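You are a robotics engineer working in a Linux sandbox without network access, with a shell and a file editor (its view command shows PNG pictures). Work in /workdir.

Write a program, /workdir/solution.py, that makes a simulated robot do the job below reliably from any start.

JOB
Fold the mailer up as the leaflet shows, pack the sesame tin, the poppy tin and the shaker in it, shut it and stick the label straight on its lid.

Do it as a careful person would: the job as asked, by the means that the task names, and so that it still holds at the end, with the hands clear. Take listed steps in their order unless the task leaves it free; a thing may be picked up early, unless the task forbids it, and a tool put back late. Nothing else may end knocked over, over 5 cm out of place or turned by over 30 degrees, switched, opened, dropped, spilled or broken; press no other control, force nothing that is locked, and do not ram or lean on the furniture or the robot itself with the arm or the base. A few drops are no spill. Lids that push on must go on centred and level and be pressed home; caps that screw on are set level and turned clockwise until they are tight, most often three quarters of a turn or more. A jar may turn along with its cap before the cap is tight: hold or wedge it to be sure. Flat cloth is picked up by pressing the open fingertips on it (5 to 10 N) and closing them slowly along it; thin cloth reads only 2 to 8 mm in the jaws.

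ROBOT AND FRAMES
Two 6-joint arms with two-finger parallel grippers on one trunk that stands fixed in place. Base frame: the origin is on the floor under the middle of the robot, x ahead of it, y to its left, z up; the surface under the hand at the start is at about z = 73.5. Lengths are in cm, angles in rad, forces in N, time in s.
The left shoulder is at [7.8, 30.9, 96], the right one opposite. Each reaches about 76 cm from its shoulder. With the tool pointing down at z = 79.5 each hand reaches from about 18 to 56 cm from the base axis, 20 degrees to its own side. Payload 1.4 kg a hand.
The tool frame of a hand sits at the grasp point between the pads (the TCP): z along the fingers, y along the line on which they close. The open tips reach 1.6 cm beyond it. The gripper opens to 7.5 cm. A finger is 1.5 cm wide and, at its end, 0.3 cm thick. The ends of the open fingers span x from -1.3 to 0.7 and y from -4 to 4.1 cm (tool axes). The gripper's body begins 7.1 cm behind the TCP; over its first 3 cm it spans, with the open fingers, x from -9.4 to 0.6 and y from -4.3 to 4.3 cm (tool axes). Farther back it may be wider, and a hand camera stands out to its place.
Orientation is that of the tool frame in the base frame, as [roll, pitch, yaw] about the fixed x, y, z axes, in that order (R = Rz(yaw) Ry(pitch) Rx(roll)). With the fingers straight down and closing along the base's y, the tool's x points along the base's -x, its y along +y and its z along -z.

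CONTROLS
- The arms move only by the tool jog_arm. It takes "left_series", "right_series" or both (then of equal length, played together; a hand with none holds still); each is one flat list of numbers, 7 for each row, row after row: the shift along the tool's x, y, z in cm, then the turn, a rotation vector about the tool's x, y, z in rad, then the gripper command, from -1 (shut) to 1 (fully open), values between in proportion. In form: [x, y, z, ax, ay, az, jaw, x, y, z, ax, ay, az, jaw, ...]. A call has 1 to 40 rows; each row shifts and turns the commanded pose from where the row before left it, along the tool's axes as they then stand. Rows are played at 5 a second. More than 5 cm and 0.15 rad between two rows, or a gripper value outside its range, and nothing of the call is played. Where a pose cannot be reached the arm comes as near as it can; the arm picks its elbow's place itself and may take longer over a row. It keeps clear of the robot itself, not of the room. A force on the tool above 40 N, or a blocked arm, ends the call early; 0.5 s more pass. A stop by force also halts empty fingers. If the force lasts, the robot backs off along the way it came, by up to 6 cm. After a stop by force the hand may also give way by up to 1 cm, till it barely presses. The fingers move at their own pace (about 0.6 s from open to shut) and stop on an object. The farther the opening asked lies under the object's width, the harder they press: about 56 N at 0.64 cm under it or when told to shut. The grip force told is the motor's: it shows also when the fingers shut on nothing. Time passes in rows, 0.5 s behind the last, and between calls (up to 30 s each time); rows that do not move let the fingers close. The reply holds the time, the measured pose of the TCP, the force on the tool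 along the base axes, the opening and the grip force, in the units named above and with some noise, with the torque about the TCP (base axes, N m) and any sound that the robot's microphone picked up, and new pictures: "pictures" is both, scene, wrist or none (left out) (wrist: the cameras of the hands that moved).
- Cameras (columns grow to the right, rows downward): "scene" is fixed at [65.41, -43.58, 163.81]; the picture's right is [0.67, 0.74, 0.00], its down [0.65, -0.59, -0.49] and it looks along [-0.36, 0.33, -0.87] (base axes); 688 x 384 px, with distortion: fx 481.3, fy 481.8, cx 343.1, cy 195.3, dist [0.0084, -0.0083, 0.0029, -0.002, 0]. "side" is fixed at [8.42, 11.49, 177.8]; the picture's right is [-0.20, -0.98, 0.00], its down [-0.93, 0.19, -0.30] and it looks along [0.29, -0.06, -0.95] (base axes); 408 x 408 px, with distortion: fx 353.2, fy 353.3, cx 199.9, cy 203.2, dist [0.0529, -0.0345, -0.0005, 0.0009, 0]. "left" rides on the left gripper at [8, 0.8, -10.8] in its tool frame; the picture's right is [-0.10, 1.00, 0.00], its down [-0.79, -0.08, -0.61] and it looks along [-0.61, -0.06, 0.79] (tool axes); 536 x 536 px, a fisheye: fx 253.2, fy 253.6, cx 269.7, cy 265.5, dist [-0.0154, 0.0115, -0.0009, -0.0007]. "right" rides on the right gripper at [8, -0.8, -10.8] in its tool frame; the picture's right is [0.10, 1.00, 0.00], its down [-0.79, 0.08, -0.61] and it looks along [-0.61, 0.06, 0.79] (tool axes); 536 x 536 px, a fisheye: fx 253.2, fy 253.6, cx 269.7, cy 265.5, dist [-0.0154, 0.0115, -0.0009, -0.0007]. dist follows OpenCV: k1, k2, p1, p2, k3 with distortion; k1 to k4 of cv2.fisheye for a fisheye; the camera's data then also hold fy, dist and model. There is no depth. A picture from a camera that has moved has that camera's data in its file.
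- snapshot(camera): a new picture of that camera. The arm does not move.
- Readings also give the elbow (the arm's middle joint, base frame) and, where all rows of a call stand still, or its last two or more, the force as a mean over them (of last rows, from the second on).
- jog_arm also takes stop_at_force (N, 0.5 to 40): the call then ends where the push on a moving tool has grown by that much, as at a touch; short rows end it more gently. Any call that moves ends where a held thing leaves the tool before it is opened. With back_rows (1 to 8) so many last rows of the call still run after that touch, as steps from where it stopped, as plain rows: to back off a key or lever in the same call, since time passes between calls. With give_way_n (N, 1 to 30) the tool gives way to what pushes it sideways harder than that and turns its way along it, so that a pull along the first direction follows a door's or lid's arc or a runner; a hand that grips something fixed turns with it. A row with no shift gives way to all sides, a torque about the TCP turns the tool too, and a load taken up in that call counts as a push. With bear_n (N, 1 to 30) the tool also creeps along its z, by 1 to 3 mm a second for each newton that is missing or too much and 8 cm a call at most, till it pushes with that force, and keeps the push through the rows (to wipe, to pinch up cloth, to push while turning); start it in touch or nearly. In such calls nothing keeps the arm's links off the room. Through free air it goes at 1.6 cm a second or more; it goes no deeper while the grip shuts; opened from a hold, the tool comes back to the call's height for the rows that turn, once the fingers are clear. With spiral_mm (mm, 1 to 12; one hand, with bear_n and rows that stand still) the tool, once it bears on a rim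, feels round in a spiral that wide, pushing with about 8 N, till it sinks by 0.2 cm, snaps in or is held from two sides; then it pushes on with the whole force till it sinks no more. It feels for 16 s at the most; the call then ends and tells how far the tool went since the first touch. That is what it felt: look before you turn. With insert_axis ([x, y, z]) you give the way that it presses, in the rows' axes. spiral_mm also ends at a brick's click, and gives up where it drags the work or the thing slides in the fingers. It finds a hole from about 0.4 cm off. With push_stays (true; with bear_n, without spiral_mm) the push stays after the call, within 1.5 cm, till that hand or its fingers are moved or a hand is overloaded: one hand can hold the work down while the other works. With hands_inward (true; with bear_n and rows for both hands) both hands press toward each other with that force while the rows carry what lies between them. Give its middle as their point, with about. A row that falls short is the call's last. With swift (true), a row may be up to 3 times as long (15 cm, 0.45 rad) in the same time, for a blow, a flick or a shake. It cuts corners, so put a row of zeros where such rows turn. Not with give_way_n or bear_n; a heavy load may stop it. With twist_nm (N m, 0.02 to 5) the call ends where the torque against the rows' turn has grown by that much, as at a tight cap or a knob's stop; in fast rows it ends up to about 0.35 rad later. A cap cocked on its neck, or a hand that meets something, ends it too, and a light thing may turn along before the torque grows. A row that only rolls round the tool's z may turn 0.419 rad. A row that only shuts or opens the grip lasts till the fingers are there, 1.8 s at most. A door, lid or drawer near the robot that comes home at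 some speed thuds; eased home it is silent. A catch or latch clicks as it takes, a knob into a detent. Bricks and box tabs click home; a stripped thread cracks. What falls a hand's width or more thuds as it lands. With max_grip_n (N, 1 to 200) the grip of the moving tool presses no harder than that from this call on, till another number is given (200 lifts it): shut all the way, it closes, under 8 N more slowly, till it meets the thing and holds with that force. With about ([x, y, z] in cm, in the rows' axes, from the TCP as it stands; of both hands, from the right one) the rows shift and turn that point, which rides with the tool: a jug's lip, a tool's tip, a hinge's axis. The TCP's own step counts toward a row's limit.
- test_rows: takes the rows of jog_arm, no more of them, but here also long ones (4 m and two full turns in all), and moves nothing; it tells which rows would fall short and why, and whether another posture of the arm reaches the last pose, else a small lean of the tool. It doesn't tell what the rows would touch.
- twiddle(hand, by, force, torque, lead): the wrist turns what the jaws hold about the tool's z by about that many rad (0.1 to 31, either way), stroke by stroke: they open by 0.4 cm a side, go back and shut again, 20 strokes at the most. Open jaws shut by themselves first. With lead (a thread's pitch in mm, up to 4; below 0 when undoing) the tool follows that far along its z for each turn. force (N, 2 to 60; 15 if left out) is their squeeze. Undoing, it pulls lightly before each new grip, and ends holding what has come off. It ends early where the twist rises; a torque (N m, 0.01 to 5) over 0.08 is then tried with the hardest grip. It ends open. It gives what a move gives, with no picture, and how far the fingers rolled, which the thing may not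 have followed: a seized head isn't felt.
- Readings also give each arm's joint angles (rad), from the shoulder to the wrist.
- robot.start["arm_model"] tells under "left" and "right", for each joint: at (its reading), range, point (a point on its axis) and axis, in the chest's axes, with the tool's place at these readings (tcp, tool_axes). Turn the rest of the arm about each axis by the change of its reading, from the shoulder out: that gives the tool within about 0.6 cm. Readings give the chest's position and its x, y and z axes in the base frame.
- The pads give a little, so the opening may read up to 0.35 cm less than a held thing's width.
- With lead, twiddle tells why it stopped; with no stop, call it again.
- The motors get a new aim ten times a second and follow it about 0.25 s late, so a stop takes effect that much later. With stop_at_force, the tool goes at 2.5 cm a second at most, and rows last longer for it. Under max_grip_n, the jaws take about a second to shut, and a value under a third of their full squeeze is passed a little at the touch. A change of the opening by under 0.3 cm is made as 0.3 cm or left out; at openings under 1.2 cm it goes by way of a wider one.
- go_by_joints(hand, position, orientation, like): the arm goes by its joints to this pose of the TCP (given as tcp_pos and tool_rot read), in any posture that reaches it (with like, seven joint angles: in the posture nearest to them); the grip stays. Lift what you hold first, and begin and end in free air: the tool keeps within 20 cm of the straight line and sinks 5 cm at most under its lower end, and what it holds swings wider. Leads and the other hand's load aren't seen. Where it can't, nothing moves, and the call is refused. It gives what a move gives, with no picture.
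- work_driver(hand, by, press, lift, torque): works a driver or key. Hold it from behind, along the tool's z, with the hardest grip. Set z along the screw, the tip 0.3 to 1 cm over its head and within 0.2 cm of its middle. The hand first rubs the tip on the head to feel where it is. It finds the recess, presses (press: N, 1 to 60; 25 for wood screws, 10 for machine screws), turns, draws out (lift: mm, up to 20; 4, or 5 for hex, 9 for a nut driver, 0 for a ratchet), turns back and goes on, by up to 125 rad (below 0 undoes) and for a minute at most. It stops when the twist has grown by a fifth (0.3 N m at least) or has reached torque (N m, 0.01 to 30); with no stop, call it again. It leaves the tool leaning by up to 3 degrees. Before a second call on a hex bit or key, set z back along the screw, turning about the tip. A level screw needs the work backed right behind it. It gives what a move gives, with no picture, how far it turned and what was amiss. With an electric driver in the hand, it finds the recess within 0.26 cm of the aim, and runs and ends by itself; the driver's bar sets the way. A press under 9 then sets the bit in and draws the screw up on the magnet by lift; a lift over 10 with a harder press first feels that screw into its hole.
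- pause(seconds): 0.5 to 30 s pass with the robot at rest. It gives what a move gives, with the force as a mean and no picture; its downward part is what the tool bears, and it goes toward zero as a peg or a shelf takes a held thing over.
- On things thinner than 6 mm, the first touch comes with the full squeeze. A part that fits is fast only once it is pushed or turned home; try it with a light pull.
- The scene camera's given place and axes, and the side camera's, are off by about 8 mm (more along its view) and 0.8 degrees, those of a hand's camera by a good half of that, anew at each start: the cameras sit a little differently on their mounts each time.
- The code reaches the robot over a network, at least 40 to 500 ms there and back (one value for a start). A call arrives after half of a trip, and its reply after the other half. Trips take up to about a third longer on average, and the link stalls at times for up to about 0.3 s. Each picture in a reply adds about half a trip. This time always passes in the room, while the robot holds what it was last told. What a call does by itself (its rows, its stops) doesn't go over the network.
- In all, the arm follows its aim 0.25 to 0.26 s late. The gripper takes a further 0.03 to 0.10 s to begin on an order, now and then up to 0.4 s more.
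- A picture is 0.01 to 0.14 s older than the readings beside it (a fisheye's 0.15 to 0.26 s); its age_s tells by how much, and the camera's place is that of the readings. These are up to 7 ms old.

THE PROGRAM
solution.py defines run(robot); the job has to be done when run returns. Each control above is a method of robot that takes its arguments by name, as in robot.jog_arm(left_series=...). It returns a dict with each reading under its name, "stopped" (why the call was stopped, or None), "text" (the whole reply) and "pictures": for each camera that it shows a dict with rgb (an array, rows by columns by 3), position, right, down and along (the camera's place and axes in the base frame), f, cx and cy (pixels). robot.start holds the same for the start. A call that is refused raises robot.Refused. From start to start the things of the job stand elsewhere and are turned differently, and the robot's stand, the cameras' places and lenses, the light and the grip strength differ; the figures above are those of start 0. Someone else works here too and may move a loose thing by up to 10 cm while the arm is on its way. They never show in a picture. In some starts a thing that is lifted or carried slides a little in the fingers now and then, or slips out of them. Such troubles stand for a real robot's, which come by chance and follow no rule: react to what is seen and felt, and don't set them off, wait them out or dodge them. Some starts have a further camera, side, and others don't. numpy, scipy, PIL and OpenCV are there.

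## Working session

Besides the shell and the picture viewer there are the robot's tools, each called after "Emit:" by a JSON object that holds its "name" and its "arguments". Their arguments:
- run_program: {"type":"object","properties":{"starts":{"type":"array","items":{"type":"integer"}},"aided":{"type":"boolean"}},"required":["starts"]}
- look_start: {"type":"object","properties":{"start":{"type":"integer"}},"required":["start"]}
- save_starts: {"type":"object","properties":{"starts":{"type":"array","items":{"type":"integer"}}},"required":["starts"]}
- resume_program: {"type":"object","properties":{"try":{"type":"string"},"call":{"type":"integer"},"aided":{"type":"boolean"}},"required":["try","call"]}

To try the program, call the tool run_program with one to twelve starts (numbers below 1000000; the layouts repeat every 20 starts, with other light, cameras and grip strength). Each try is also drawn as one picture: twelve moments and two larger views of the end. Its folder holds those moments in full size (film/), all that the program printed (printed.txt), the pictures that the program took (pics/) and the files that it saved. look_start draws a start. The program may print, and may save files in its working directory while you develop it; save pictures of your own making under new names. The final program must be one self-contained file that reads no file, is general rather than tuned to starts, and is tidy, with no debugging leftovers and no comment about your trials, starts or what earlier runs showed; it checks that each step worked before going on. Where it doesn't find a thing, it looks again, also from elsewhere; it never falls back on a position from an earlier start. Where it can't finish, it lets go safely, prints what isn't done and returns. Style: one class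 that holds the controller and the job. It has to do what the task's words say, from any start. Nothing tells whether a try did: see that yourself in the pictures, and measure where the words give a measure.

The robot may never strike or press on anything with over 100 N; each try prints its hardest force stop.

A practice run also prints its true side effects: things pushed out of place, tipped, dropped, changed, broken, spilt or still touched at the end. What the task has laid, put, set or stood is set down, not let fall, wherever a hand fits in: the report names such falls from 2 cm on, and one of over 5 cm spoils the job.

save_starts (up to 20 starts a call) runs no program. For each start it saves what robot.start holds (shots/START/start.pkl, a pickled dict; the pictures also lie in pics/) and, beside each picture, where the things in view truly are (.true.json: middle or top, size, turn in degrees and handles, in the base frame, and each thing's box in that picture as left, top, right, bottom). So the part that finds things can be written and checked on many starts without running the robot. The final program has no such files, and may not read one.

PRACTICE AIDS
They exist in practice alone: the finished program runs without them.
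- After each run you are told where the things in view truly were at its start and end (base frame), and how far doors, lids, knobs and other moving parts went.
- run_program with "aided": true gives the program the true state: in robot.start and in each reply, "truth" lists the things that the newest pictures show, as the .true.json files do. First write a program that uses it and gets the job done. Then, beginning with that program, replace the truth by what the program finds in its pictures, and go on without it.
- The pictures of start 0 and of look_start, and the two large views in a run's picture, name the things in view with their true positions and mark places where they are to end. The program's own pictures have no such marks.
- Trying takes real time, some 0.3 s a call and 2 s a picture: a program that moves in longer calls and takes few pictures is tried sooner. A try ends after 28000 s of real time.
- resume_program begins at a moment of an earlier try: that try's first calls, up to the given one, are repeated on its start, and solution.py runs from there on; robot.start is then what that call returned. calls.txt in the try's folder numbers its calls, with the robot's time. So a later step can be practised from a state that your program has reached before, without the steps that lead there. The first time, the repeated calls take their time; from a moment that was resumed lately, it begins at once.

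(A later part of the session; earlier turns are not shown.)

View /workdir/dev/v.png

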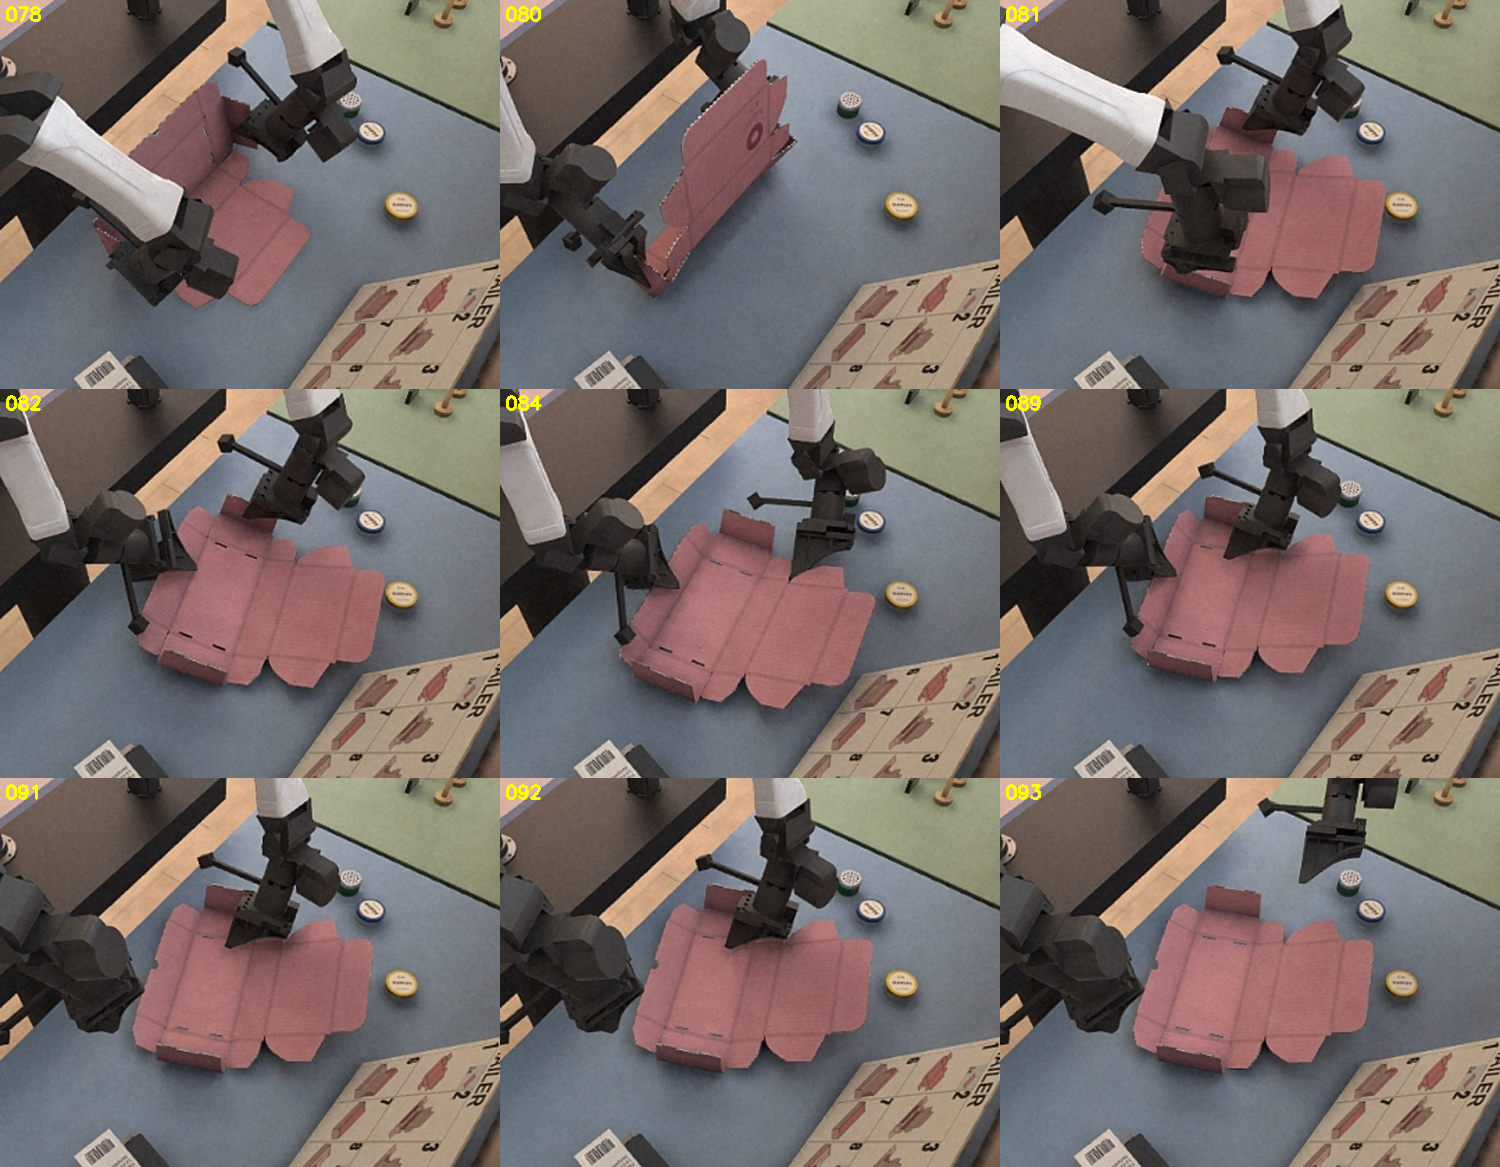

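```bash
cd /workdir; ls; ls dev; cat dev/lib1.py
```

```text
dev
pics
runs
shots
solution.py
start0
ba.py
cam.py
dry.py
e1.py
e2.py
e3.py
e4.py
e5.py
e6.py
e7.py
fitflat.py
flat.pkl
flat2.pkl
fr.py
fr2.py
gshape.py
kc.py
kin.py
kp.py
lay.py
lib0.py
lib1.py
mk.sh
mont.py
pf.py
prim.py
pv.py
show.sh
t1.py
top.py
truth.py
v.png
v2.png
v_left.png
v_right.png
v_scene.png
v_side.png
import numpy as np, pickle, cv2
from scipy.spatial.transform import Rotation as Rot
np.set_printoptions(precision=1,suppress=True,linewidth=220)
HANDS=('left','right'); SIGN={'left':1,'right':-1}
def rot(v): return cv2.Rodrigues(np.asarray(v,float))[0]
def rvec(R): return Rot.from_matrix(R).as_rotvec()
def pose(p=(0,0,0),R=np.eye(3)):
    T=np.eye(4);T[:3,:3]=R;T[:3,3]=p;return T
def inv(T): return pose(-T[:3,:3].T@T[:3,3],T[:3,:3].T)
def apply(T,P): return np.asarray(P,float)@T[:3,:3].T+T[:3,3]
def Rx(d): return rot([np.radians(d),0,0])
def Ry(d): return rot([0,np.radians(d),0])
def Rz(d): return rot([0,0,np.radians(d)])
DOWN=np.diag([-1.,1,-1]); T0=np.array([[0,0,1.],[0,1,0],[-1,0,0]])
LIM=np.array([[-2.583,3.019],[-1.535,2.059],[0.035,3.054],[-1.535,1.535],[0.035,3.106],[-2.059,2.059]])
def fk(h,q):
    s=SIGN[h];R1=rot([0,0,-s*q[0]]);R2=R1@rot([0,q[1],0]);R3=R2@rot([0,q[2]-np.pi/2,0]);R4=R3@rot([0,q[3],0])
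    R=R4@rot([0,0,s*(q[4]-np.pi/2)])@rot([-s*q[5],0,0])@T0
    return pose(np.array([6,30*s,96])+R1@[2,0,0]+R2@[0,0,26.4]+R3@[24.5,0,6]+R4@[7.4,0,0]+R@[4.4,0,16.63],R)
def ik(h,T):
    s=SIGN[h];W=T[:3,3]-T[:3,:3]@[4.4,0,16.63]-[6,30*s,96];a=np.arctan2(W[1],W[0])
    M=rot([0,0,-a])@T[:3,:3]@T0.T
    b=np.arctan2(-M[2,0],M[0,0]);c=np.arcsin(np.clip(M[1,0],-1,1));d=np.arctan2(-M[1,2],M[1,1])
    x=np.hypot(W[0],W[1])-2-7.4*np.cos(b);z=W[2]+7.4*np.sin(b);L=np.hypot(24.5,6);r=np.hypot(x,z)
    ce=(r*r-26.4**2-L*L)/(2*26.4*L);e=np.arccos(np.clip(ce,-1,1))
    q1=np.arctan2(x,z)-np.arctan2(L*np.sin(e),26.4+L*np.cos(e));q2=e+np.arctan2(6,24.5)
    q=np.array([-s*a,q1,q2,b-q1-q2+np.pi/2,s*c+np.pi/2,-s*d])
    return q,min(np.min(q-LIM[:,0]),np.min(LIM[:,1]-q),(26.4+L-r)/10)
def grav(h,q):
    s=SIGN[h];R2=rot([0,q[1],0]);R3=R2@rot([0,q[2]-np.pi/2,0]);R4=R3@rot([0,q[3],0]);R5=R4@rot([0,0,s*(q[4]-np.pi/2)]);R=R5@rot([-s*q[5],0,0])@T0
    P1=np.zeros(3);P2=R2@[0,0,26.4];P3=P2+R3@[24.5,0,6];W=P3+R4@[7.4,0,0]
    P=[P1,P1,P2,P3,W,W];y=np.array([0,1.,0]);A=[0*y,y,y,y,s*R4[:,2],-s*R5[:,0]]
    ms=[(1,P2/2,1.24),(2,(P2+P3)/2,0.85),(3,W+R4@[0,0,3.95],0.46),(4,W+R5@[3.5,0,0],0.35),(5,W+R@[0,0,7.6],0.6)]
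    return np.array([sum(np.cross(c-P[j],[0,0,-9.81*m])@A[j]/100 for i,c,m in ms if i>=j) for j in range(6)])
def mix(A,B,t,c=np.zeros(3)):
    R=A[:3,:3]@rot(t*rvec(A[:3,:3].T@B[:3,:3]));return pose((1-t)*apply(A,c)+t*apply(B,c)-R@c,R)
TIP=np.array([0,0,1.6]);KP=np.array([80,80,80,10,10,10.])
L,RT='left','right';OTHER={L:RT,RT:L};X,Y,Z=np.eye(3)
BAND=np.array([4,11,10,8,5,4])*1e-3;SAG=np.array([1,-3,9,-6,0,2])*1e-3
FLEX=np.array([.1,0,.03,.1,.12,.1])
def sin(a): return np.sin(np.radians(a))
def cos(a): return np.cos(np.radians(a))
def ori(head=0,pitch=0,lean=0): return Rz(head)@Rx(lean)@Ry(-pitch)@DOWN
class Stop(Exception): pass
class Dev:
    def __init__(s,robot,cal=None,frame=None):
        s.robot=robot;s.r=robot.start;s.cal=cal or {h:np.zeros(17) for h in HANDS};s.B=frame if frame is not None else np.eye(4)
        s.cmd={h:s.read(h) for h in HANDS};s.m=1;s.steps=[]
        s.now={h:dict(T=s.true(h),w=(s.r[h+'_width'] if s.r[h+'_grasp_force']<5 else 0),F=np.zeros(3),c=TIP,v=3) for h in HANDS};s.last=dict(s.now)
        s.q={h:ik(h,s.true(h))[0] for h in HANDS};s.drag={h:np.zeros(6) for h in HANDS}
        s.n=0;s.f=open('log.txt','w');s.keep=[];s.ang={};s.mem={}
    def restore(s,path,n):
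        s.__dict__.update(pickle.load(open(path,'rb'))[n]);s.steps=[];s.last=dict(s.now)
    def log(s,*a): print(*a,file=s.f,flush=True)
    def read(s,h): return pose(s.r[h+'_tcp_pos'],Rot.from_euler('xyz',s.r[h+'_tool_rot']).as_matrix())
    def dq(s,h,q): x=s.cal[h];return np.radians(x[:6]+np.r_[0,x[12:17]]*grav(h,q))
    def true(s,h): q,_=ik(h,s.read(h));e=ik(h,s.cmd[h])[0]-q-SAG;return fk(h,q+s.dq(h,q)-FLEX*(e-np.clip(e,-BAND,BAND)))
    def hand(s,h): return h if s.m>0 else OTHER[h]
    def loc(s,h,c=None): h=s.hand(h);return apply(inv(s.B)@s.true(h),s.now[h]['c'] if c is None else c)*[1,s.m,1]
    def tr(s,n): return [t for t in s.r['truth'] if t['name']==n][0]
    def reframe(s): t=s.tr('mailer');s.B=pose([*t['centre'][:2],73.5],Rz(t['yaw']+90))
    def to(s,h,p=None,R=None,w=None,F=(0,0,0),c=None,v=3,also=False):
        h=s.hand(h);M=np.diag([1.,s.m,1]);A=s.last[h];B=s.B[:3,:3]
        c=A['c'] if c is None else M@np.array(c,float);R=A['T'][:3,:3] if R is None else B@M@R@M
        p=apply(A['T'],c) if p is None else apply(s.B,M@np.array(p,float))
        s.last[h]=dict(T=pose(p-R@c,R),w=A['w'] if w is None else w,F=B@M@np.array(F,float),c=c,v=v)
        if not also: s.steps.append({})
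        s.steps[-1][h]=s.last[h]
    def hold(s,n=1): s.steps+=[{}]*n
    def rows(s):
        hands=sorted({h for st in s.steps for h in st});cur=dict(s.now);out=[]
        for st in s.steps:
            n=1
            for h,b in st.items():
                a=cur[h];n=max(n,np.linalg.norm(apply(b['T'],b['c'])-apply(a['T'],b['c']))/b['v'],np.linalg.norm(rvec(a['T'][:3,:3].T@b['T'][:3,:3]))/0.12,np.linalg.norm(b["F"]-a["F"])/(7 if b["v"]<8 else 30),abs(b['w']-a['w'])/2.5)
            n=int(np.ceil(n-1e-6))
            for i in range(1,n+1):
                t=i/n;out.append({h:dict(st[h],T=mix(cur[h]['T'],st[h]['T'],t,st[h]['c']),w=cur[h]['w']*(1-t)+st[h]['w']*t,F=cur[h]['F']*(1-t)+st[h]['F']*t) if h in st else cur[h] for h in hands})
            cur.update(st)
        s.steps=[];return out
    def command(s,h,a):
        q,m=ik(h,a['T']);s.worst=min(s.worst,(m,h,tuple(q.round(2))));p=apply(a['T'],a['c'])
        J=np.array([(apply(fk(h,q+e*1e-4),a['c'])-p)*100 for e in np.eye(6)]) if m>0 else np.zeros((6,3))
        s.drag[h]=np.clip(s.drag[h]+(q-s.q[h])*1.5,-BAND,BAND);s.q[h]=q
        return fk(h,q-s.dq(h,q)+J@a['F']/KP*(1+FLEX)+SAG+.7*s.drag[h])
    def play(s,tag='',pics='none',**kw):
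        P=s.rows()
        for k in range(0,len(P),40):
            a={h+'_series':[] for h in P[0]};s.worst=(9,);big=0
            for row in P[k:k+40]:
                for h,b in row.items():
                    C=s.command(h,b);d=inv(s.cmd[h])@C;s.cmd[h]=C;s.now[h]=b;t=rvec(d[:3,:3]);big=max(big,np.linalg.norm(t)/.149,np.linalg.norm(d[:3,3])/4.99)
                    a[h+'_series']+=[round(float(x),5) for x in(*d[:3,3],*t,min(1,b['w']/3.75-1))]
            s.r=s.robot.jog_arm(**a,pictures=pics if k+40>=len(P) else 'none',**kw,**({'swift':True} if big>1 else {}));s.n+=1
            extra=[l for l in s.r['text'].split('\n') if not l.startswith(('left_','right_','chest','time','stops so')) and 'allow' not in l]
            s.log(s.n,tag,'t',round(s.r['time']),*[e.replace('out of reach, approached as far as the arm can','SHORT')[:90] for e in extra],*(['LIMIT',*s.worst[1:2],np.array(s.worst[2])] if s.worst[0]<.03 else []))
            for h in P[0]:
                b=s.now[h];p=apply(inv(s.B)@s.true(h),b['c']);s.log('   ',h[0],p,'e',p-apply(inv(s.B)@b['T'],b['c']),'F',np.round(s.r[h+'_wrist_force']).astype(int),'w',round(s.r[h+'_width'],1))
            for h in HANDS:
                if s.r['stopped'] or h+' hand out of reach' in s.r['text']: s.cmd[h]=s.read(h);s.now[h]=dict(s.now[h],T=s.true(h),F=np.zeros(3))
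            s.state(tag)
            if s.r['stopped'] or 'out of reach' in s.r['text']:
                s.bad=getattr(s,'bad',0)+1
                if s.bad>2: raise Stop
                break
        s.last=dict(s.now);return s.r
    def snap(s,c,tag=''):
        r=s.robot.snapshot(camera=s.hand(c) if c in HANDS else c);s.n+=1;s.r={**s.r,**r};s.log(s.n,'snap',c,tag);s.state(tag)
    def state(s,tag=''):
        short=lambda n:''.join(w[0] for w in n.split()[1:]).upper();A={}
        for t in s.r.get('truth') or []:
            if t['name']=='mailer': A['M']=f"{t['centre']}{t['yaw']+90:.0f}/{t['tilt']:.0f}".replace(' ','')
            if 'now' in t: A[short(t['name'])]=int(round(t['now']))
        s.log('      ',*[f'{k}={v}' for k,v in sorted(A.items()) if s.ang.get(k,0)!=v]);s.ang.update(A)
        s.keep.append((s.n,tag,s.r,dict(s.cmd)));s.mem[s.n]=pickle.loads(pickle.dumps({k:s.__dict__[k] for k in('cal','B','cmd','now','q','drag','n','ang')}))
    def save(s): pickle.dump(s.keep,open('keep.pkl','wb'));pickle.dump(s.mem,open('mem.pkl','wb'))
CAL16={'right':np.array([0.1,-0.28,-0.46,-0.67,0.39,0.14,0.16,0.6,-0.48,-0.1,-0.31,-0.16,0.02,0.11,0.64,0.5,0.51]),'left':np.array([-0.43,0.02,-0.83,0.43,1.91,7.91,0.03,0.33,-0.1,-0.3,-0.12,-0.11,0.01,0.22,0.23,0.97,0.31])}
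def run(robot):
    d=Dev(robot,CAL16,pose([28.3,-1.7,73.5],Rz(1.35)))
    if RESUME:
        import base64;d.__dict__.update(pickle.loads(base64.b64decode(RESUME)));d.last=dict(d.now)
    try: job(d)
    except Stop: pass
    finally: d.save()
RESUME=None
```

```bash
cd /workdir/dev; cat prim.py; cat e7.py; cat mk.sh; cat show.sh; cat pv.py; cat dry.py
```

```text
def tilted(head,tilt,toward): return Rz(toward)@Ry(-tilt)@Rz(head-toward)@DOWN
def pin(d,p,R,w=0,F=14,z=.28,h=RT,up=9):
    p=np.array([*p,z]);d.to(h,p+up*Z,R,w,c=TIP);d.to(h,p+1.2*Z);d.to(h,p,v=.6);d.to(h,F=-F*Z)
def unpin(d,h=RT,up=9):
    p=apply(inv(d.B)@d.last[d.hand(h)]['T'],TIP)*[1,d.m,1];d.to(h);d.to(h,p+up*Z,c=TIP)
def arc(d,hinge,out,r,angles,v=2,h=L,lift=.28,R=None):
    hinge=np.array([*hinge,0.]);out=np.array([*out,0.])
    for a in angles: d.to(h,hinge+r*(cos(a)*out+sin(a)*Z)+.28*Z+lift*(sin(a)*out-cos(a)*Z),R,v=v)
def W(d,p): return apply(inv(d.B),p)
def WR(d,R): return d.B[:3,:3].T@R
def stage(d,name,q,tilt=30):
    t=d.tr(name);p=np.array(t['centre']);p[2]=73.5+2.0;q=np.array([*q,p[2]]);az=lambda p:np.degrees(np.arctan2(p[1]-30,p[0]-6))
    c=[-.6,0,0];p[2]+=.1;q[2]+=.1
    d.to(L,W(d,p+9*Z),WR(d,ori(az(p),tilt)),7.5,c=c,v=4);d.to(L,W(d,p),v=2);d.hold();d.to(L,w=3);d.hold(2);d.to(L,W(d,p+7*Z));d.to(L,W(d,q+7*Z),WR(d,ori(az(q),tilt)));d.to(L,W(d,q),v=1.5);d.hold();d.to(L,w=7.5);d.hold();d.to(L,W(d,q+9*Z));d.play('stage')
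def slide(d,to,u=2,v=12.5,F=4,mu=.8):
    R=tilted(-60,12,-55)
    def both(p,**k): d.to(L,p,R,0,c=TIP,**k);d.m=-1;d.to(L,p,R,0,c=TIP,also=True,**k);d.m=1
    p=np.array([u,v,.28]);both(p+9*Z);both(p+Z);both(p,v=.6);both(p,F=-F*Z);d.play('press')
    d.B=pose([to[0],to[1],73.5],Rz(to[2]))
    for k in range(3):
        for d.m in(1,-1):
            e=(p-d.loc(L))*[1,1,0];n=np.linalg.norm(e);d.to(L,F=-F*Z+mu*F*e/max(n,.5),also=d.m<0)
        for d.m in(1,-1):
            e=(p-d.loc(L))*[1,1,0];n=np.linalg.norm(e);d.to(L,p,R,F=-F*Z+mu*F*e/max(n,.5),v=1,also=d.m<0)
        d.m=1;d.play('drag')
    both(p);both(p+9*Z);d.play('up');d.reframe()
def wingT(a,b,lam=0): return pose([5.65,0,.14],Ry(-a))@pose([5.8,0,0],Ry(-lam))@pose([0,9.73,0],Rx(b))
def both(d,p=None,R=None,w=None,**k):
    d.m=1;d.to(L,p,R,w,**k);d.m=-1;d.to(L,p,R,w,also=True,**k);d.m=1
def tilt(d,u,hinge,a,R,z=3,v=17.2,shift=0,**k):
    T=pose([hinge+shift,0,0],Ry(a))@pose([-hinge,0,0]);both(d,apply(T,[u,v,z]),T[:3,:3]@R,c=TIP,**k)
def lift(d,hinge,out,reach,R,side,F=10,w=4,hold=16,top=46,T=1.5):
    out=np.array([*out,0.]);c=[0,side*w/2,1.6];o=np.array([*hinge,0.]);p=o+reach*out
    d.to(L,p+out+7*Z,R,w,c=c)
    for k in range(3):
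        d.to(L,p+out+1.5*Z);d.to(L,p+.8*out,v=.5);d.to(L,F=-3*Z);d.to(L,p,F=-3*Z-2*out,v=.4);d.to(L,F=-5*Z-F*out);d.to(RT,F=-hold*Z+.3*F*out,also=True);d.play('push')
        q=d.loc(L);d.to(L,F=-2*Z-F*out);d.to(L,F=-F*out)
        for t in np.linspace(0,1,19)[1:]:
            a=top*(.6*t+.4*t*t);r=cos(a)*out+sin(a)*Z;d.to(L,o+reach*r,F=-F*(1-.3*t)*r+(.7+T*t)*(cos(a)*Z-sin(a)*out))
        d.play('up');e=d.loc(L)-q+reach*out;ang=np.degrees(np.arctan2(e[2],e@out));rr=np.hypot(e[2],e@out);d.log('ang',round(ang),round(rr-reach,1))
        d.to(L,o+(reach+.7)*r);d.to(RT,F=-hold*Z,also=True);d.to(L,p+1.5*out+3*Z)
        if rr>reach-.7 and ang>25: return True
def flat(d,hinge,out,reach,Rf,side,w=3,tag='',F=6,pics='none'):
    out=np.array([*out,0.]);c=[0,side*w/2,1.6];o=np.array([*hinge,0.]);r=reach-1.3
    at=lambda a,z=.28:o+(r*cos(a)+.3*sin(a))*out+(z+r*sin(a)-.3*cos(a))*Z
    d.to(L,o+(reach+.8)*out+.2*Z,Rf(28),w,c=c);d.to(L,o+(reach-.6)*out+.3*Z,v=1)
    for a in(20,40,60,80,100,120,140,160): d.to(L,at(a),Rf(np.interp(a,[20,100],[28,12])),F=2*(cos(a)*Z-sin(a)*out))
    d.to(L,at(180),F=-2*Z);d.to(L,F=-F*Z);d.play('flat '+tag,pics)
    for a in(150,120,90,70): d.to(L,at(a,.6))
    d.to(L,o+3*out+9*Z);d.play('free');d.reframe()
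def sides(d):
    both(d,[1,21,9],ori(0,5,-8));d.play('look','wrist')
    for d.m in(-1,1):
        pin(d,(0,-3),ori(0,10,15),F=16);d.play('pin');d.reframe()
        lift(d,(0,17.2),(0,1),5.8,ori(0,0,-8),1)
        flat(d,(0,17.1),(0,1),5.7,lambda b:ori(0,3,-b),1,tag='side')
        unpin(d);d.to(RT,[0,-20,10])
def beta(d):
    R=ori(0,48);both(d,[2.5,17.2,9],R,6,c=TIP);both(d,[2.5,17.2,2]);d.hold();both(d,w=0);d.hold(2);d.play('pinch')
    for a in(15,30,45,60,78): tilt(d,2.5,5.65,a,R,z=2-a/90,shift=-a/7,F=-3*Z+3*Y)
    d.play('tilt','scene')
    for a in(45,30,15,0): tilt(d,2.5,5.65,a,R,z=2,shift=-a/7)
    d.play('back');both(d,w=3);R=ori(0,-16);both(d,[-1,17.2,2],R);both(d,w=0);d.hold(2)
    for a in(15,30,45,60,78): tilt(d,-1,-5.65,-a,R,z=2-a/90,shift=a/7,F=-3*Z+3*Y)
    d.play('tilt','scene')
    d.B=pose([41.5,8,73.5],Rz(20))
    for a in(45,30,15,0): tilt(d,-1,-5.65,-a,R,z=2+a/60,shift=-3+a/9)
    d.hold();d.to(RT,w=3);d.to(RT,R=ori(0,10));d.to(RT,w=0);d.hold(2);d.to(RT,[-1,-17.2,2]);d.to(L,[-1,17.2,2],also=True);d.hold();d.to(RT,w=4);d.to(RT,[-2,-17.2,10]);d.play('back','both');d.reframe()
def frontT(a): return pose([-5.65,0,.14],Ry(a-90))
def holdfront(d,a=50,v=2.5,g=40):
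    R=frontT(a)[:3,:3]@ori(90,g);e=lambda b,r:apply(frontT(b),[0,v,r]);up=frontT(a)[:3,2]
    p=e(30,5.75)-3*up;d.to(RT,p+4*up-X,R,6,c=[0,3,1.6]);d.to(RT,p-X);d.to(RT,p,v=1);d.to(RT,e(a,2.75),v=1);d.to(RT,e(a,2.5),w=0,c=TIP);d.hold(2);d.play('holdfront','both')
def back(d):
    holdfront(d);d.to(L,w=4);d.to(L,[-2,17.2,10],ori(0,10));d.play('letgo');d.reframe();v=5.5
    O=lambda a:ori(0,np.interp(a,[30,90],[7,-4]),np.interp(a,[95,150],[-64,-30]))
    d.to(L,[11,20,10],O(30),0,c=TIP);d.to(L,[11.5,17,1.8]);d.to(L,[11.5,8,1.8]);d.to(L,[11,v,2]);d.to(RT,F=-6*Z,also=True);d.play('under','scene')
    def at(r,a,k=1,P=.3):
        T=k*np.interp(a,[35,75,175],[0,.35,.7])/r*100;n=np.array([-sin(a),0,cos(a)]);e=np.array([cos(a),0,sin(a)]);F=T*n-P*T*e
        d.to(L,np.array([5.65,v,.2])+r*e-.5*n,O(a),F=F,v=1.5);return F
    for A in(((5.8,40),(5.8,55)),((5.8,70),(5.6,85)),((5.4,100),(5.3,115)),((5.2,128),(5.1,140))):
        for r,a in A: F=at(r,a);d.to(RT,F=-6*Z-.6*F*X,also=True)
        d.play('fold')
    d.snap('scene');at(5.1,140,P=.6);d.to(RT,also=True);d.to(RT,w=2.5);d.play('open');T=frontT(45);d.to(RT,apply(T,[0,-4,9]));d.to(RT,[-10,-20,14],ori(40,30));d.play('out','scene')
    at(5,155,P=.4);at(5,172,P=.1);d.play('press','scene')
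    for r,a,k in((5,155,.7),(5,135,.4),(5.3,115,0),(6,95,0),(7,70,0)): at(r,a,k,.6)
    d.to(L,[9,19,10],O(30));d.play('free','both')
def probe(d):
    for R,y,z in((ori(0),0,85),(ori(0),-3,85),(ori(0),-6,85),(ori(90),-4,90),(ori(90),-4,76),(ori(90),-4,79),(ori(90),-4,84)):
        lo,hi=8,32
        for i in range(6):
            x=(lo+hi)/2;A=d.cmd[RT];rows=[]
            for T in(pose([34,y,z],R),pose([x,y,z],R)): D=inv(A)@T;A=T;rows+=[*D[:3,3],*rvec(D[:3,:3]),-1]
            t=d.robot.test_rows(right_series=[float(v) for v in rows])['text'];d.n+=1
            if 'short by' in t: lo=x;why=t
            else: hi=x
        print(R[0,0].round(),y,z,hi,why[:150],file=open('res.txt','a'))
def job(d):
    unpin(d);d.to(RT,[0,-20,10]);d.play()
    if hasattr(d.robot,'test_rows'): probe(d)
    beta(d);back(d)
#!/bin/bash
# mk.sh exp.py [run call] : build solution.py (optionally with saved controller state) and dry-run it
cd /workdir/dev; cat lib1.py prim.py $1 > ../solution.py
[ -n "$2" ] && python3 -c "
import pickle,base64,glob
print('RESUME=',base64.b64encode(pickle.dumps(pickle.load(open(glob.glob('../runs/$2*/mem.pkl')[0],'rb'))[$3])))" >> ../solution.py
python3 dry.py
#!/bin/bash
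# show.sh [pattern] [run]
cd /workdir/runs; cd ${2:-$(ls -t | head -1)}; pwd
sed -n "/${1:-.}/,\$p" log.txt | awk '/^[0-9]/{printf "\n"} {printf "%s", $0}' | sed 's/  */ /g; s/\[ /[/g' | cut -c1-${W:-330}; echo
"""pv.py [run] [cam] [idx...] : montage of the program's pictures (cropped for scene)"""
import sys,glob,os,cv2,numpy as np
run=sys.argv[1] if len(sys.argv)>1 and sys.argv[1]!='-' else None
d=glob.glob(f'/workdir/runs/{run}*')[0] if run else max(glob.glob('/workdir/runs/*'),key=os.path.getmtime)
cam=sys.argv[2] if len(sys.argv)>2 else 'scene'
fs=sorted(glob.glob(d+'/film/*.png') if cam=='film' else glob.glob(d+f'/pics/*{cam}.png'))
if len(sys.argv)>3: fs=[fs[int(i)] for i in sys.argv[3:]]
ims=[]
for f in fs:
    im=cv2.imread(f)
    if cam=='scene' and not os.environ.get('FULL'): im=im[20:300,200:560]
    k=(500 if len(fs)>4 else 700)/im.shape[1];im=cv2.resize(im,None,fx=k,fy=k,interpolation=cv2.INTER_CUBIC);cv2.putText(im,os.path.basename(f)[:3],(5,20),0,.6,(0,255,255),2);ims.append(im)
n=3 if len(fs)>4 else min(2,len(fs));ims+=[ims[0]*0]*(-len(ims)%n)
cv2.imwrite('/workdir/dev/v.png',np.vstack([np.hstack(ims[i:i+n]) for i in range(0,len(ims),n)]));print(len(fs))
"""dry run of ../solution.py with a perfect robot: checks limits, table / plate / hand-hand clearance"""
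import sys,os,pickle,importlib.util,numpy as np
from scipy.spatial import cKDTree
from lib1 import *
from truth import start,truth
def cyl(c,ax,r,h,n=12,m=3):
    ax=np.array(ax,float);a=np.cross(ax,[.3,.5,.8]);a/=np.linalg.norm(a);b=np.cross(ax,a)
    return np.array([np.array(c)+r*(np.cos(t)*a+np.sin(t)*b)+z*ax for t in np.linspace(0,6.283,n,endpoint=False) for z in np.linspace(-h,h,m)])
def box(lo,hi,n=4): return np.stack(np.meshgrid(*[np.linspace(a,b,n) for a,b in zip(lo,hi)]),-1).reshape(-1,3)
def parts(h,T,w):
    f=[]
    for z in np.linspace(1.6,-5,12):
        x0=np.interp(-z,[-1.6,1,2.8,3.3,5],[-.4,-3,-6,-8.5,-8.5]);t=.15+.32*(1.6-z)
        f+=[(x,sg*y,z) for x in np.linspace(x0,.6,5) for y in(w/2,min(w/2+t,6)) for sg in(1,-1)]
    q,_=ik(h,T);s=SIGN[h];R1=rot([0,0,-s*q[0]]);R2=R1@rot([0,q[1],0]);R3=R2@rot([0,q[2]-np.pi/2,0]);R4=R3@rot([0,q[3],0])
    P2=np.array([6,30*s,96])+R1@[2,0,0]+R2@[0,0,26.4];P3=P2+R3@[24.5,0,6];W=P3+R4@[7.4,0,0]
    return dict(finger=apply(T,f),body=apply(T,np.r_[box([-9.5,-4.3,-10],[.6,4.3,-6.8]),cyl([-4.4,0,-12],Z,2.9,3)]),cam=apply(T,box([6.5,-1.8+.8*s,-14.2],[10.1,1.8+.8*s,-10.6],3)),
        wrist=np.r_[cyl(W+R4@[0,0,4],R4[:,2],3.2,3.5),cyl(P3,R4[:,1],3.2,3.5),cyl((P2+P3)/2,(P3-P2)/25.2,3,12.6,m=8)])
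class Fake:
    class Refused(Exception): pass
    def __init__(s,n,at=None):
        s.start=at or start(n);s.start.setdefault('truth',list(truth(n).values()));s.r=dict(s.start);s.n=0;s.hist=[]
        s.T={h:pose(s.r[h+'_tcp_pos'],Rot.from_euler('xyz',s.r[h+'_tool_rot']).as_matrix()) for h in HANDS};s.r.update(text='',stopped=None)
    def jog_arm(s,swift=False,**k):
        rows={h:np.reshape(k[h+'_series'],(-1,7)) for h in HANDS if h+'_series' in k};n=len(next(iter(rows.values())));s.n+=1
        for i in range(n):
            for h in rows:
                r=rows[h][i];assert np.linalg.norm(r[:3])<=5*(3 if swift else 1) and np.linalg.norm(r[3:6])<=.15*(3 if swift else 1),r
                s.T[h]=s.T[h]@pose(r[:3],rot(r[3:6]));s.r[h+'_width']=(r[6]+1)*3.75
                s.r[h+'_tcp_pos']=s.T[h][:3,3];s.r[h+'_tool_rot']=Rot.from_matrix(s.T[h][:3,:3]).as_euler('xyz')
        s.r['time']+=n*.2+.7;return dict(s.r)
    def snapshot(s,camera): s.n+=1;return dict(s.r)
    def pause(s,seconds): s.n+=1;return dict(s.r)
def check(now,P):
    w={}
    def note(k,v): w[k]=min(w.get(k,99),v)
    cur=dict(now)
    for row in P[::2]+P[-1:]:
        cur.update(row);G={h:parts(h,cur[h]['C'],cur[h]['w']) for h in HANDS}
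        for h in row:
            for k,p in G[h].items():
                if k!='finger': note(h[0]+k+'-table',parts(h,cur[h]['T'],cur[h]['w'])[k][:,2].min()-73.5)
                note(h[0]+k+'-plate',np.linalg.norm(np.maximum(0,np.c_[p[:,0]-16.2,p[:,2]-86.5,79-p[:,2]]),axis=1).min())
        for a,p in G[L].items():
            t=cKDTree(p)
            for b,q in G[RT].items(): note(a+'-'+b,t.query(q)[0].min())
    return ' '.join(f'{k}:{v:.1f}' for k,v in w.items() if v<1.3)
if __name__=='__main__':
    sp=importlib.util.spec_from_file_location('sol','/workdir/solution.py');m=importlib.util.module_from_spec(sp);sp.loader.exec_module(m)
    os.makedirs('/tmp/dry',exist_ok=True);os.chdir('/tmp/dry')
    rows=m.Dev.rows;play=m.Dev.play
    def r2(s):
        P=rows(s);sv=dict(s.q),dict(s.drag);s.worst=(9,);C=lambda row:{h:dict(b,C=s.command(h,b)) for h,b in row.items()}
        s.warn=check(C(s.now),[C(r) for r in P]);s.q,s.drag=sv;return P
    def p2(s,tag='',*a,**k):
        r=play(s,tag,*a,**k)
        if s.warn: print(s.n,tag,s.warn)
        return r
    m.Dev.rows=r2;m.Dev.play=p2;true=m.Dev.true;m.Dev.true=lambda s,h:s.now[h]['T'] if hasattr(s,'now') else true(s,h)
    m.Dev.reframe=lambda s:None;tr=m.Dev.tr;m.Dev.tr=lambda s,n:dict(now=45) if n.startswith('mailer ') else tr(s,n)
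    f=Fake(int(sys.argv[1]) if len(sys.argv)>1 else 16);m.run(f);print('calls',f.n,'time',round(f.r['time']));os.system('grep LIMIT log.txt')
```

View /workdir/start0/pics/000_scene.png

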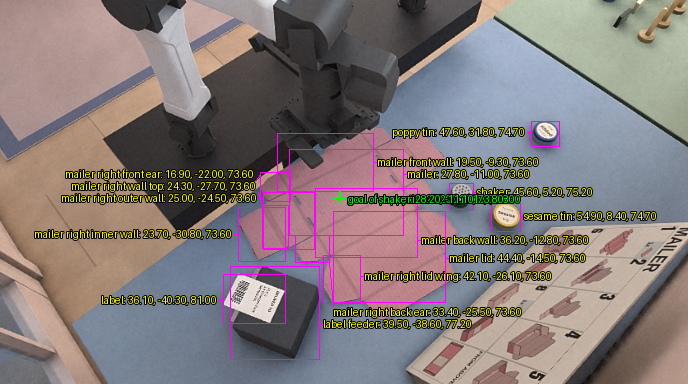

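```bash
cd /workdir/dev; python3 pv.py 027 scene; ./show.sh 'pinch' 027_start16; ls ../runs/027_start16 ../runs/027_start16/pics
```

```text
9
/workdir/runs/027_start16

63 pinch t 80 l [2.1 17. 1.8] e [-0.4 -0.2 -0.2] F [0 -1 0] w 0.2 r [1.8 -17. 1.9] e [-0.7 0.2 -0.1] F [0 1 0] w 0.2 LIW=79 M=[37.6,3.5,73.7]0/0 RIW=13 ROW=1 RWT=75
64 tilt t 84 l [-3.9 17.3 3.7] e [1.1 0.1 0.3] F [-1 -2 6] w 0.2 r [-3.5 -17. 4.4] e [1.5 0.2 1.1] F [0 3 12] w 0.2 LIW=93 LOW=-7 LWT=4 M=[32.8,3.9,79.3]-1/74 RIW=18 ROW=-7 RWT=77
65 back t 87 l [2.2 17. 1.8] e [-0.3 -0.2 -0.2] F [0 -1 3] w 0.2 r [2.1 -16.9 1.9] e [-0.4 0.3 -0.1] F [1 0 1] w 0.2 LIW=81 LOW=1 LWT=7 M=[37.8,3.6,73.7]0/0 RIW=12 ROW=1 RWT=76
66 tilt t 95 l [5.4 16.6 5.5] e [0. -0.6 0.8] F [-2 -1 9] w 0.2 r [4.8 -17.2 4.5] e [-0.6 -0. -0.3] F [2 5 3] w 0.2 LIW=102 LOW=-10 LWT=-4 M=[43.3,3.1,79.3]-1/68 RIW=17 ROW=-10 RWT=82
67 back t 103 LIMIT right [0.5 1.5 0.2 1.7 1.5 0.1] l [-1.2 17.1 2.7] e [-0.2 -0.1 0.7] F [-2 0 5] w 0.2 r [-2. -17.2 9.9] e [0. -0. -0.1] F [-3 -2 -4] w 4.0 LIW=92 LOW=0 LWT=-2 M=[40.7,7.2,74.8]19/11 RIW=8 ROW=0 RWT=79
68 holdfront t 108 stopped in row 20 (right hand): the force on the tool passed its limit at 40 N (the readin r [-7.4 2.6 2.8] e [-0.1 0.1 0.7] F [1 0 -1] w 6.0 BW=28 FW=22 LIW=90 LWT=0 M=[40.3,7.2,74.7]18/11
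69 letgo t 110 l [-2.2 17.4 9.7] e [-0.2 0.2 -0.3] F [4 -2 -1] w 4.0 LIW=79 M=[40.4,7.2,74.8]18/12 RWT=78
70 under t 114 l [11.8 6.7 1.8] e [0.8 1.2 -0.2] F [0 6 1] w 0.0 r [-7.3 -0. 1.8] e [-0.2 -2.4 -1. ] F [2 -2 1] w 0.2 BW=23 FW=52 LLW=-1 LOW=1 M=[40.3,3.6,73.8]11/1 RFE=-2
71 fold t 115 l [9.8 6.5 4.4] e [0.4 1. -0.3] F [2 5 -1] w 0.0 r [-7.3 -0.1 1.7] e [-0.2 -2.4 -1.1] F [-2 -3 3] w 0.2 BW=50 LBE=1 LLW=4 M=[40.3,3.5,73.8]11/1
72 fold t 117 l [3.7 5.4 5.2] e [-3. -0.1 -0.6] F [4 1 -2] w 0.0 r [-7.3 0.5 1.9] e [-0.2 -1.8 -0.8] F [-3 -4 5] w 0.2 BW=27 FW=51 LIW=88 LLW=1 LOW=2 LWT=2 M=[40.0,4.9,74.1]16/2 RFE=-6
73 fold t 118 l [1.2 6.8 2.7] e [-2.7 1.3 -2.5] F [11 4 -3] w 0.0 r [-8.4 1.8 1.8] e [-1.2 -0.6 -1. ] F [-4 -3 4] w 0.2 BW=24 FW=55 LIW=99 LLW=-2 LWT=3 M=[38.5,6.2,74.2]20/3 RFE=-7
74 fold t 119 l [-1.4 8.1 0.8] e [-3.4 2.6 -3. ] F [3 1 -3] w 0.0 r [-8.7 2.1 1.8] e [-1.5 -0.2 -1. ] F [-2 -2 4] w 0.2 FW=53 LIW=82 LLW=-1 LOW=1 LWT=1 M=[38.2,6.5,73.8]21/1 RFE=-6
75 snap scene LIW=81
76 open t 120 l [-1.2 8.6 0.4] e [-3.3 3.1 -3.4] F [0 0 1] w 0.0 r [-8.4 2.3 2.1] e [-1.3 -0.1 -0.7] F [0 0 -2] w 2.5 FW=37 LIW=79 M=[38.5,6.8,73.9]21/2 RFE=-1
77 out t 124 r [-10.2 -20. 13.7] e [-0.2 -0. -0.3] F [-6 -1 -2] w 2.5 BW=25 FW=30 LOW=0 M=[38.9,6.7,73.7]23/0
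78 press t 125 l [-1.3 8.6 0.1] e [-2.1 3.1 -1.3] F [1 5 17] w 0.0 M=[38.9,6.7,73.6]23/0
79 free t 128 l [9.1 19. 10.2] e [0.1 -0. 0.2] F [-3 -4 1] w 0.0 L=-1 M=[39.1,6.7,73.7]23/0

../runs/027_start16:
calls.txt
film
film.png
keep.pkl
log.txt
mem.pkl
pics
printed.txt
res.txt
solution.py

../runs/027_start16/pics:
078_scene.json
078_scene.png
080_scene.json
080_scene.png
081_left.json
081_left.png
081_right.json
081_right.png
081_scene.json
081_scene.png
082_right.json
082_right.png
082_scene.json
082_scene.png
084_scene.json
084_scene.png
089_scene.json
089_scene.png
091_scene.json
091_scene.png
092_scene.json
092_scene.png
093_left.json
093_left.png
093_scene.json
093_scene.png
```

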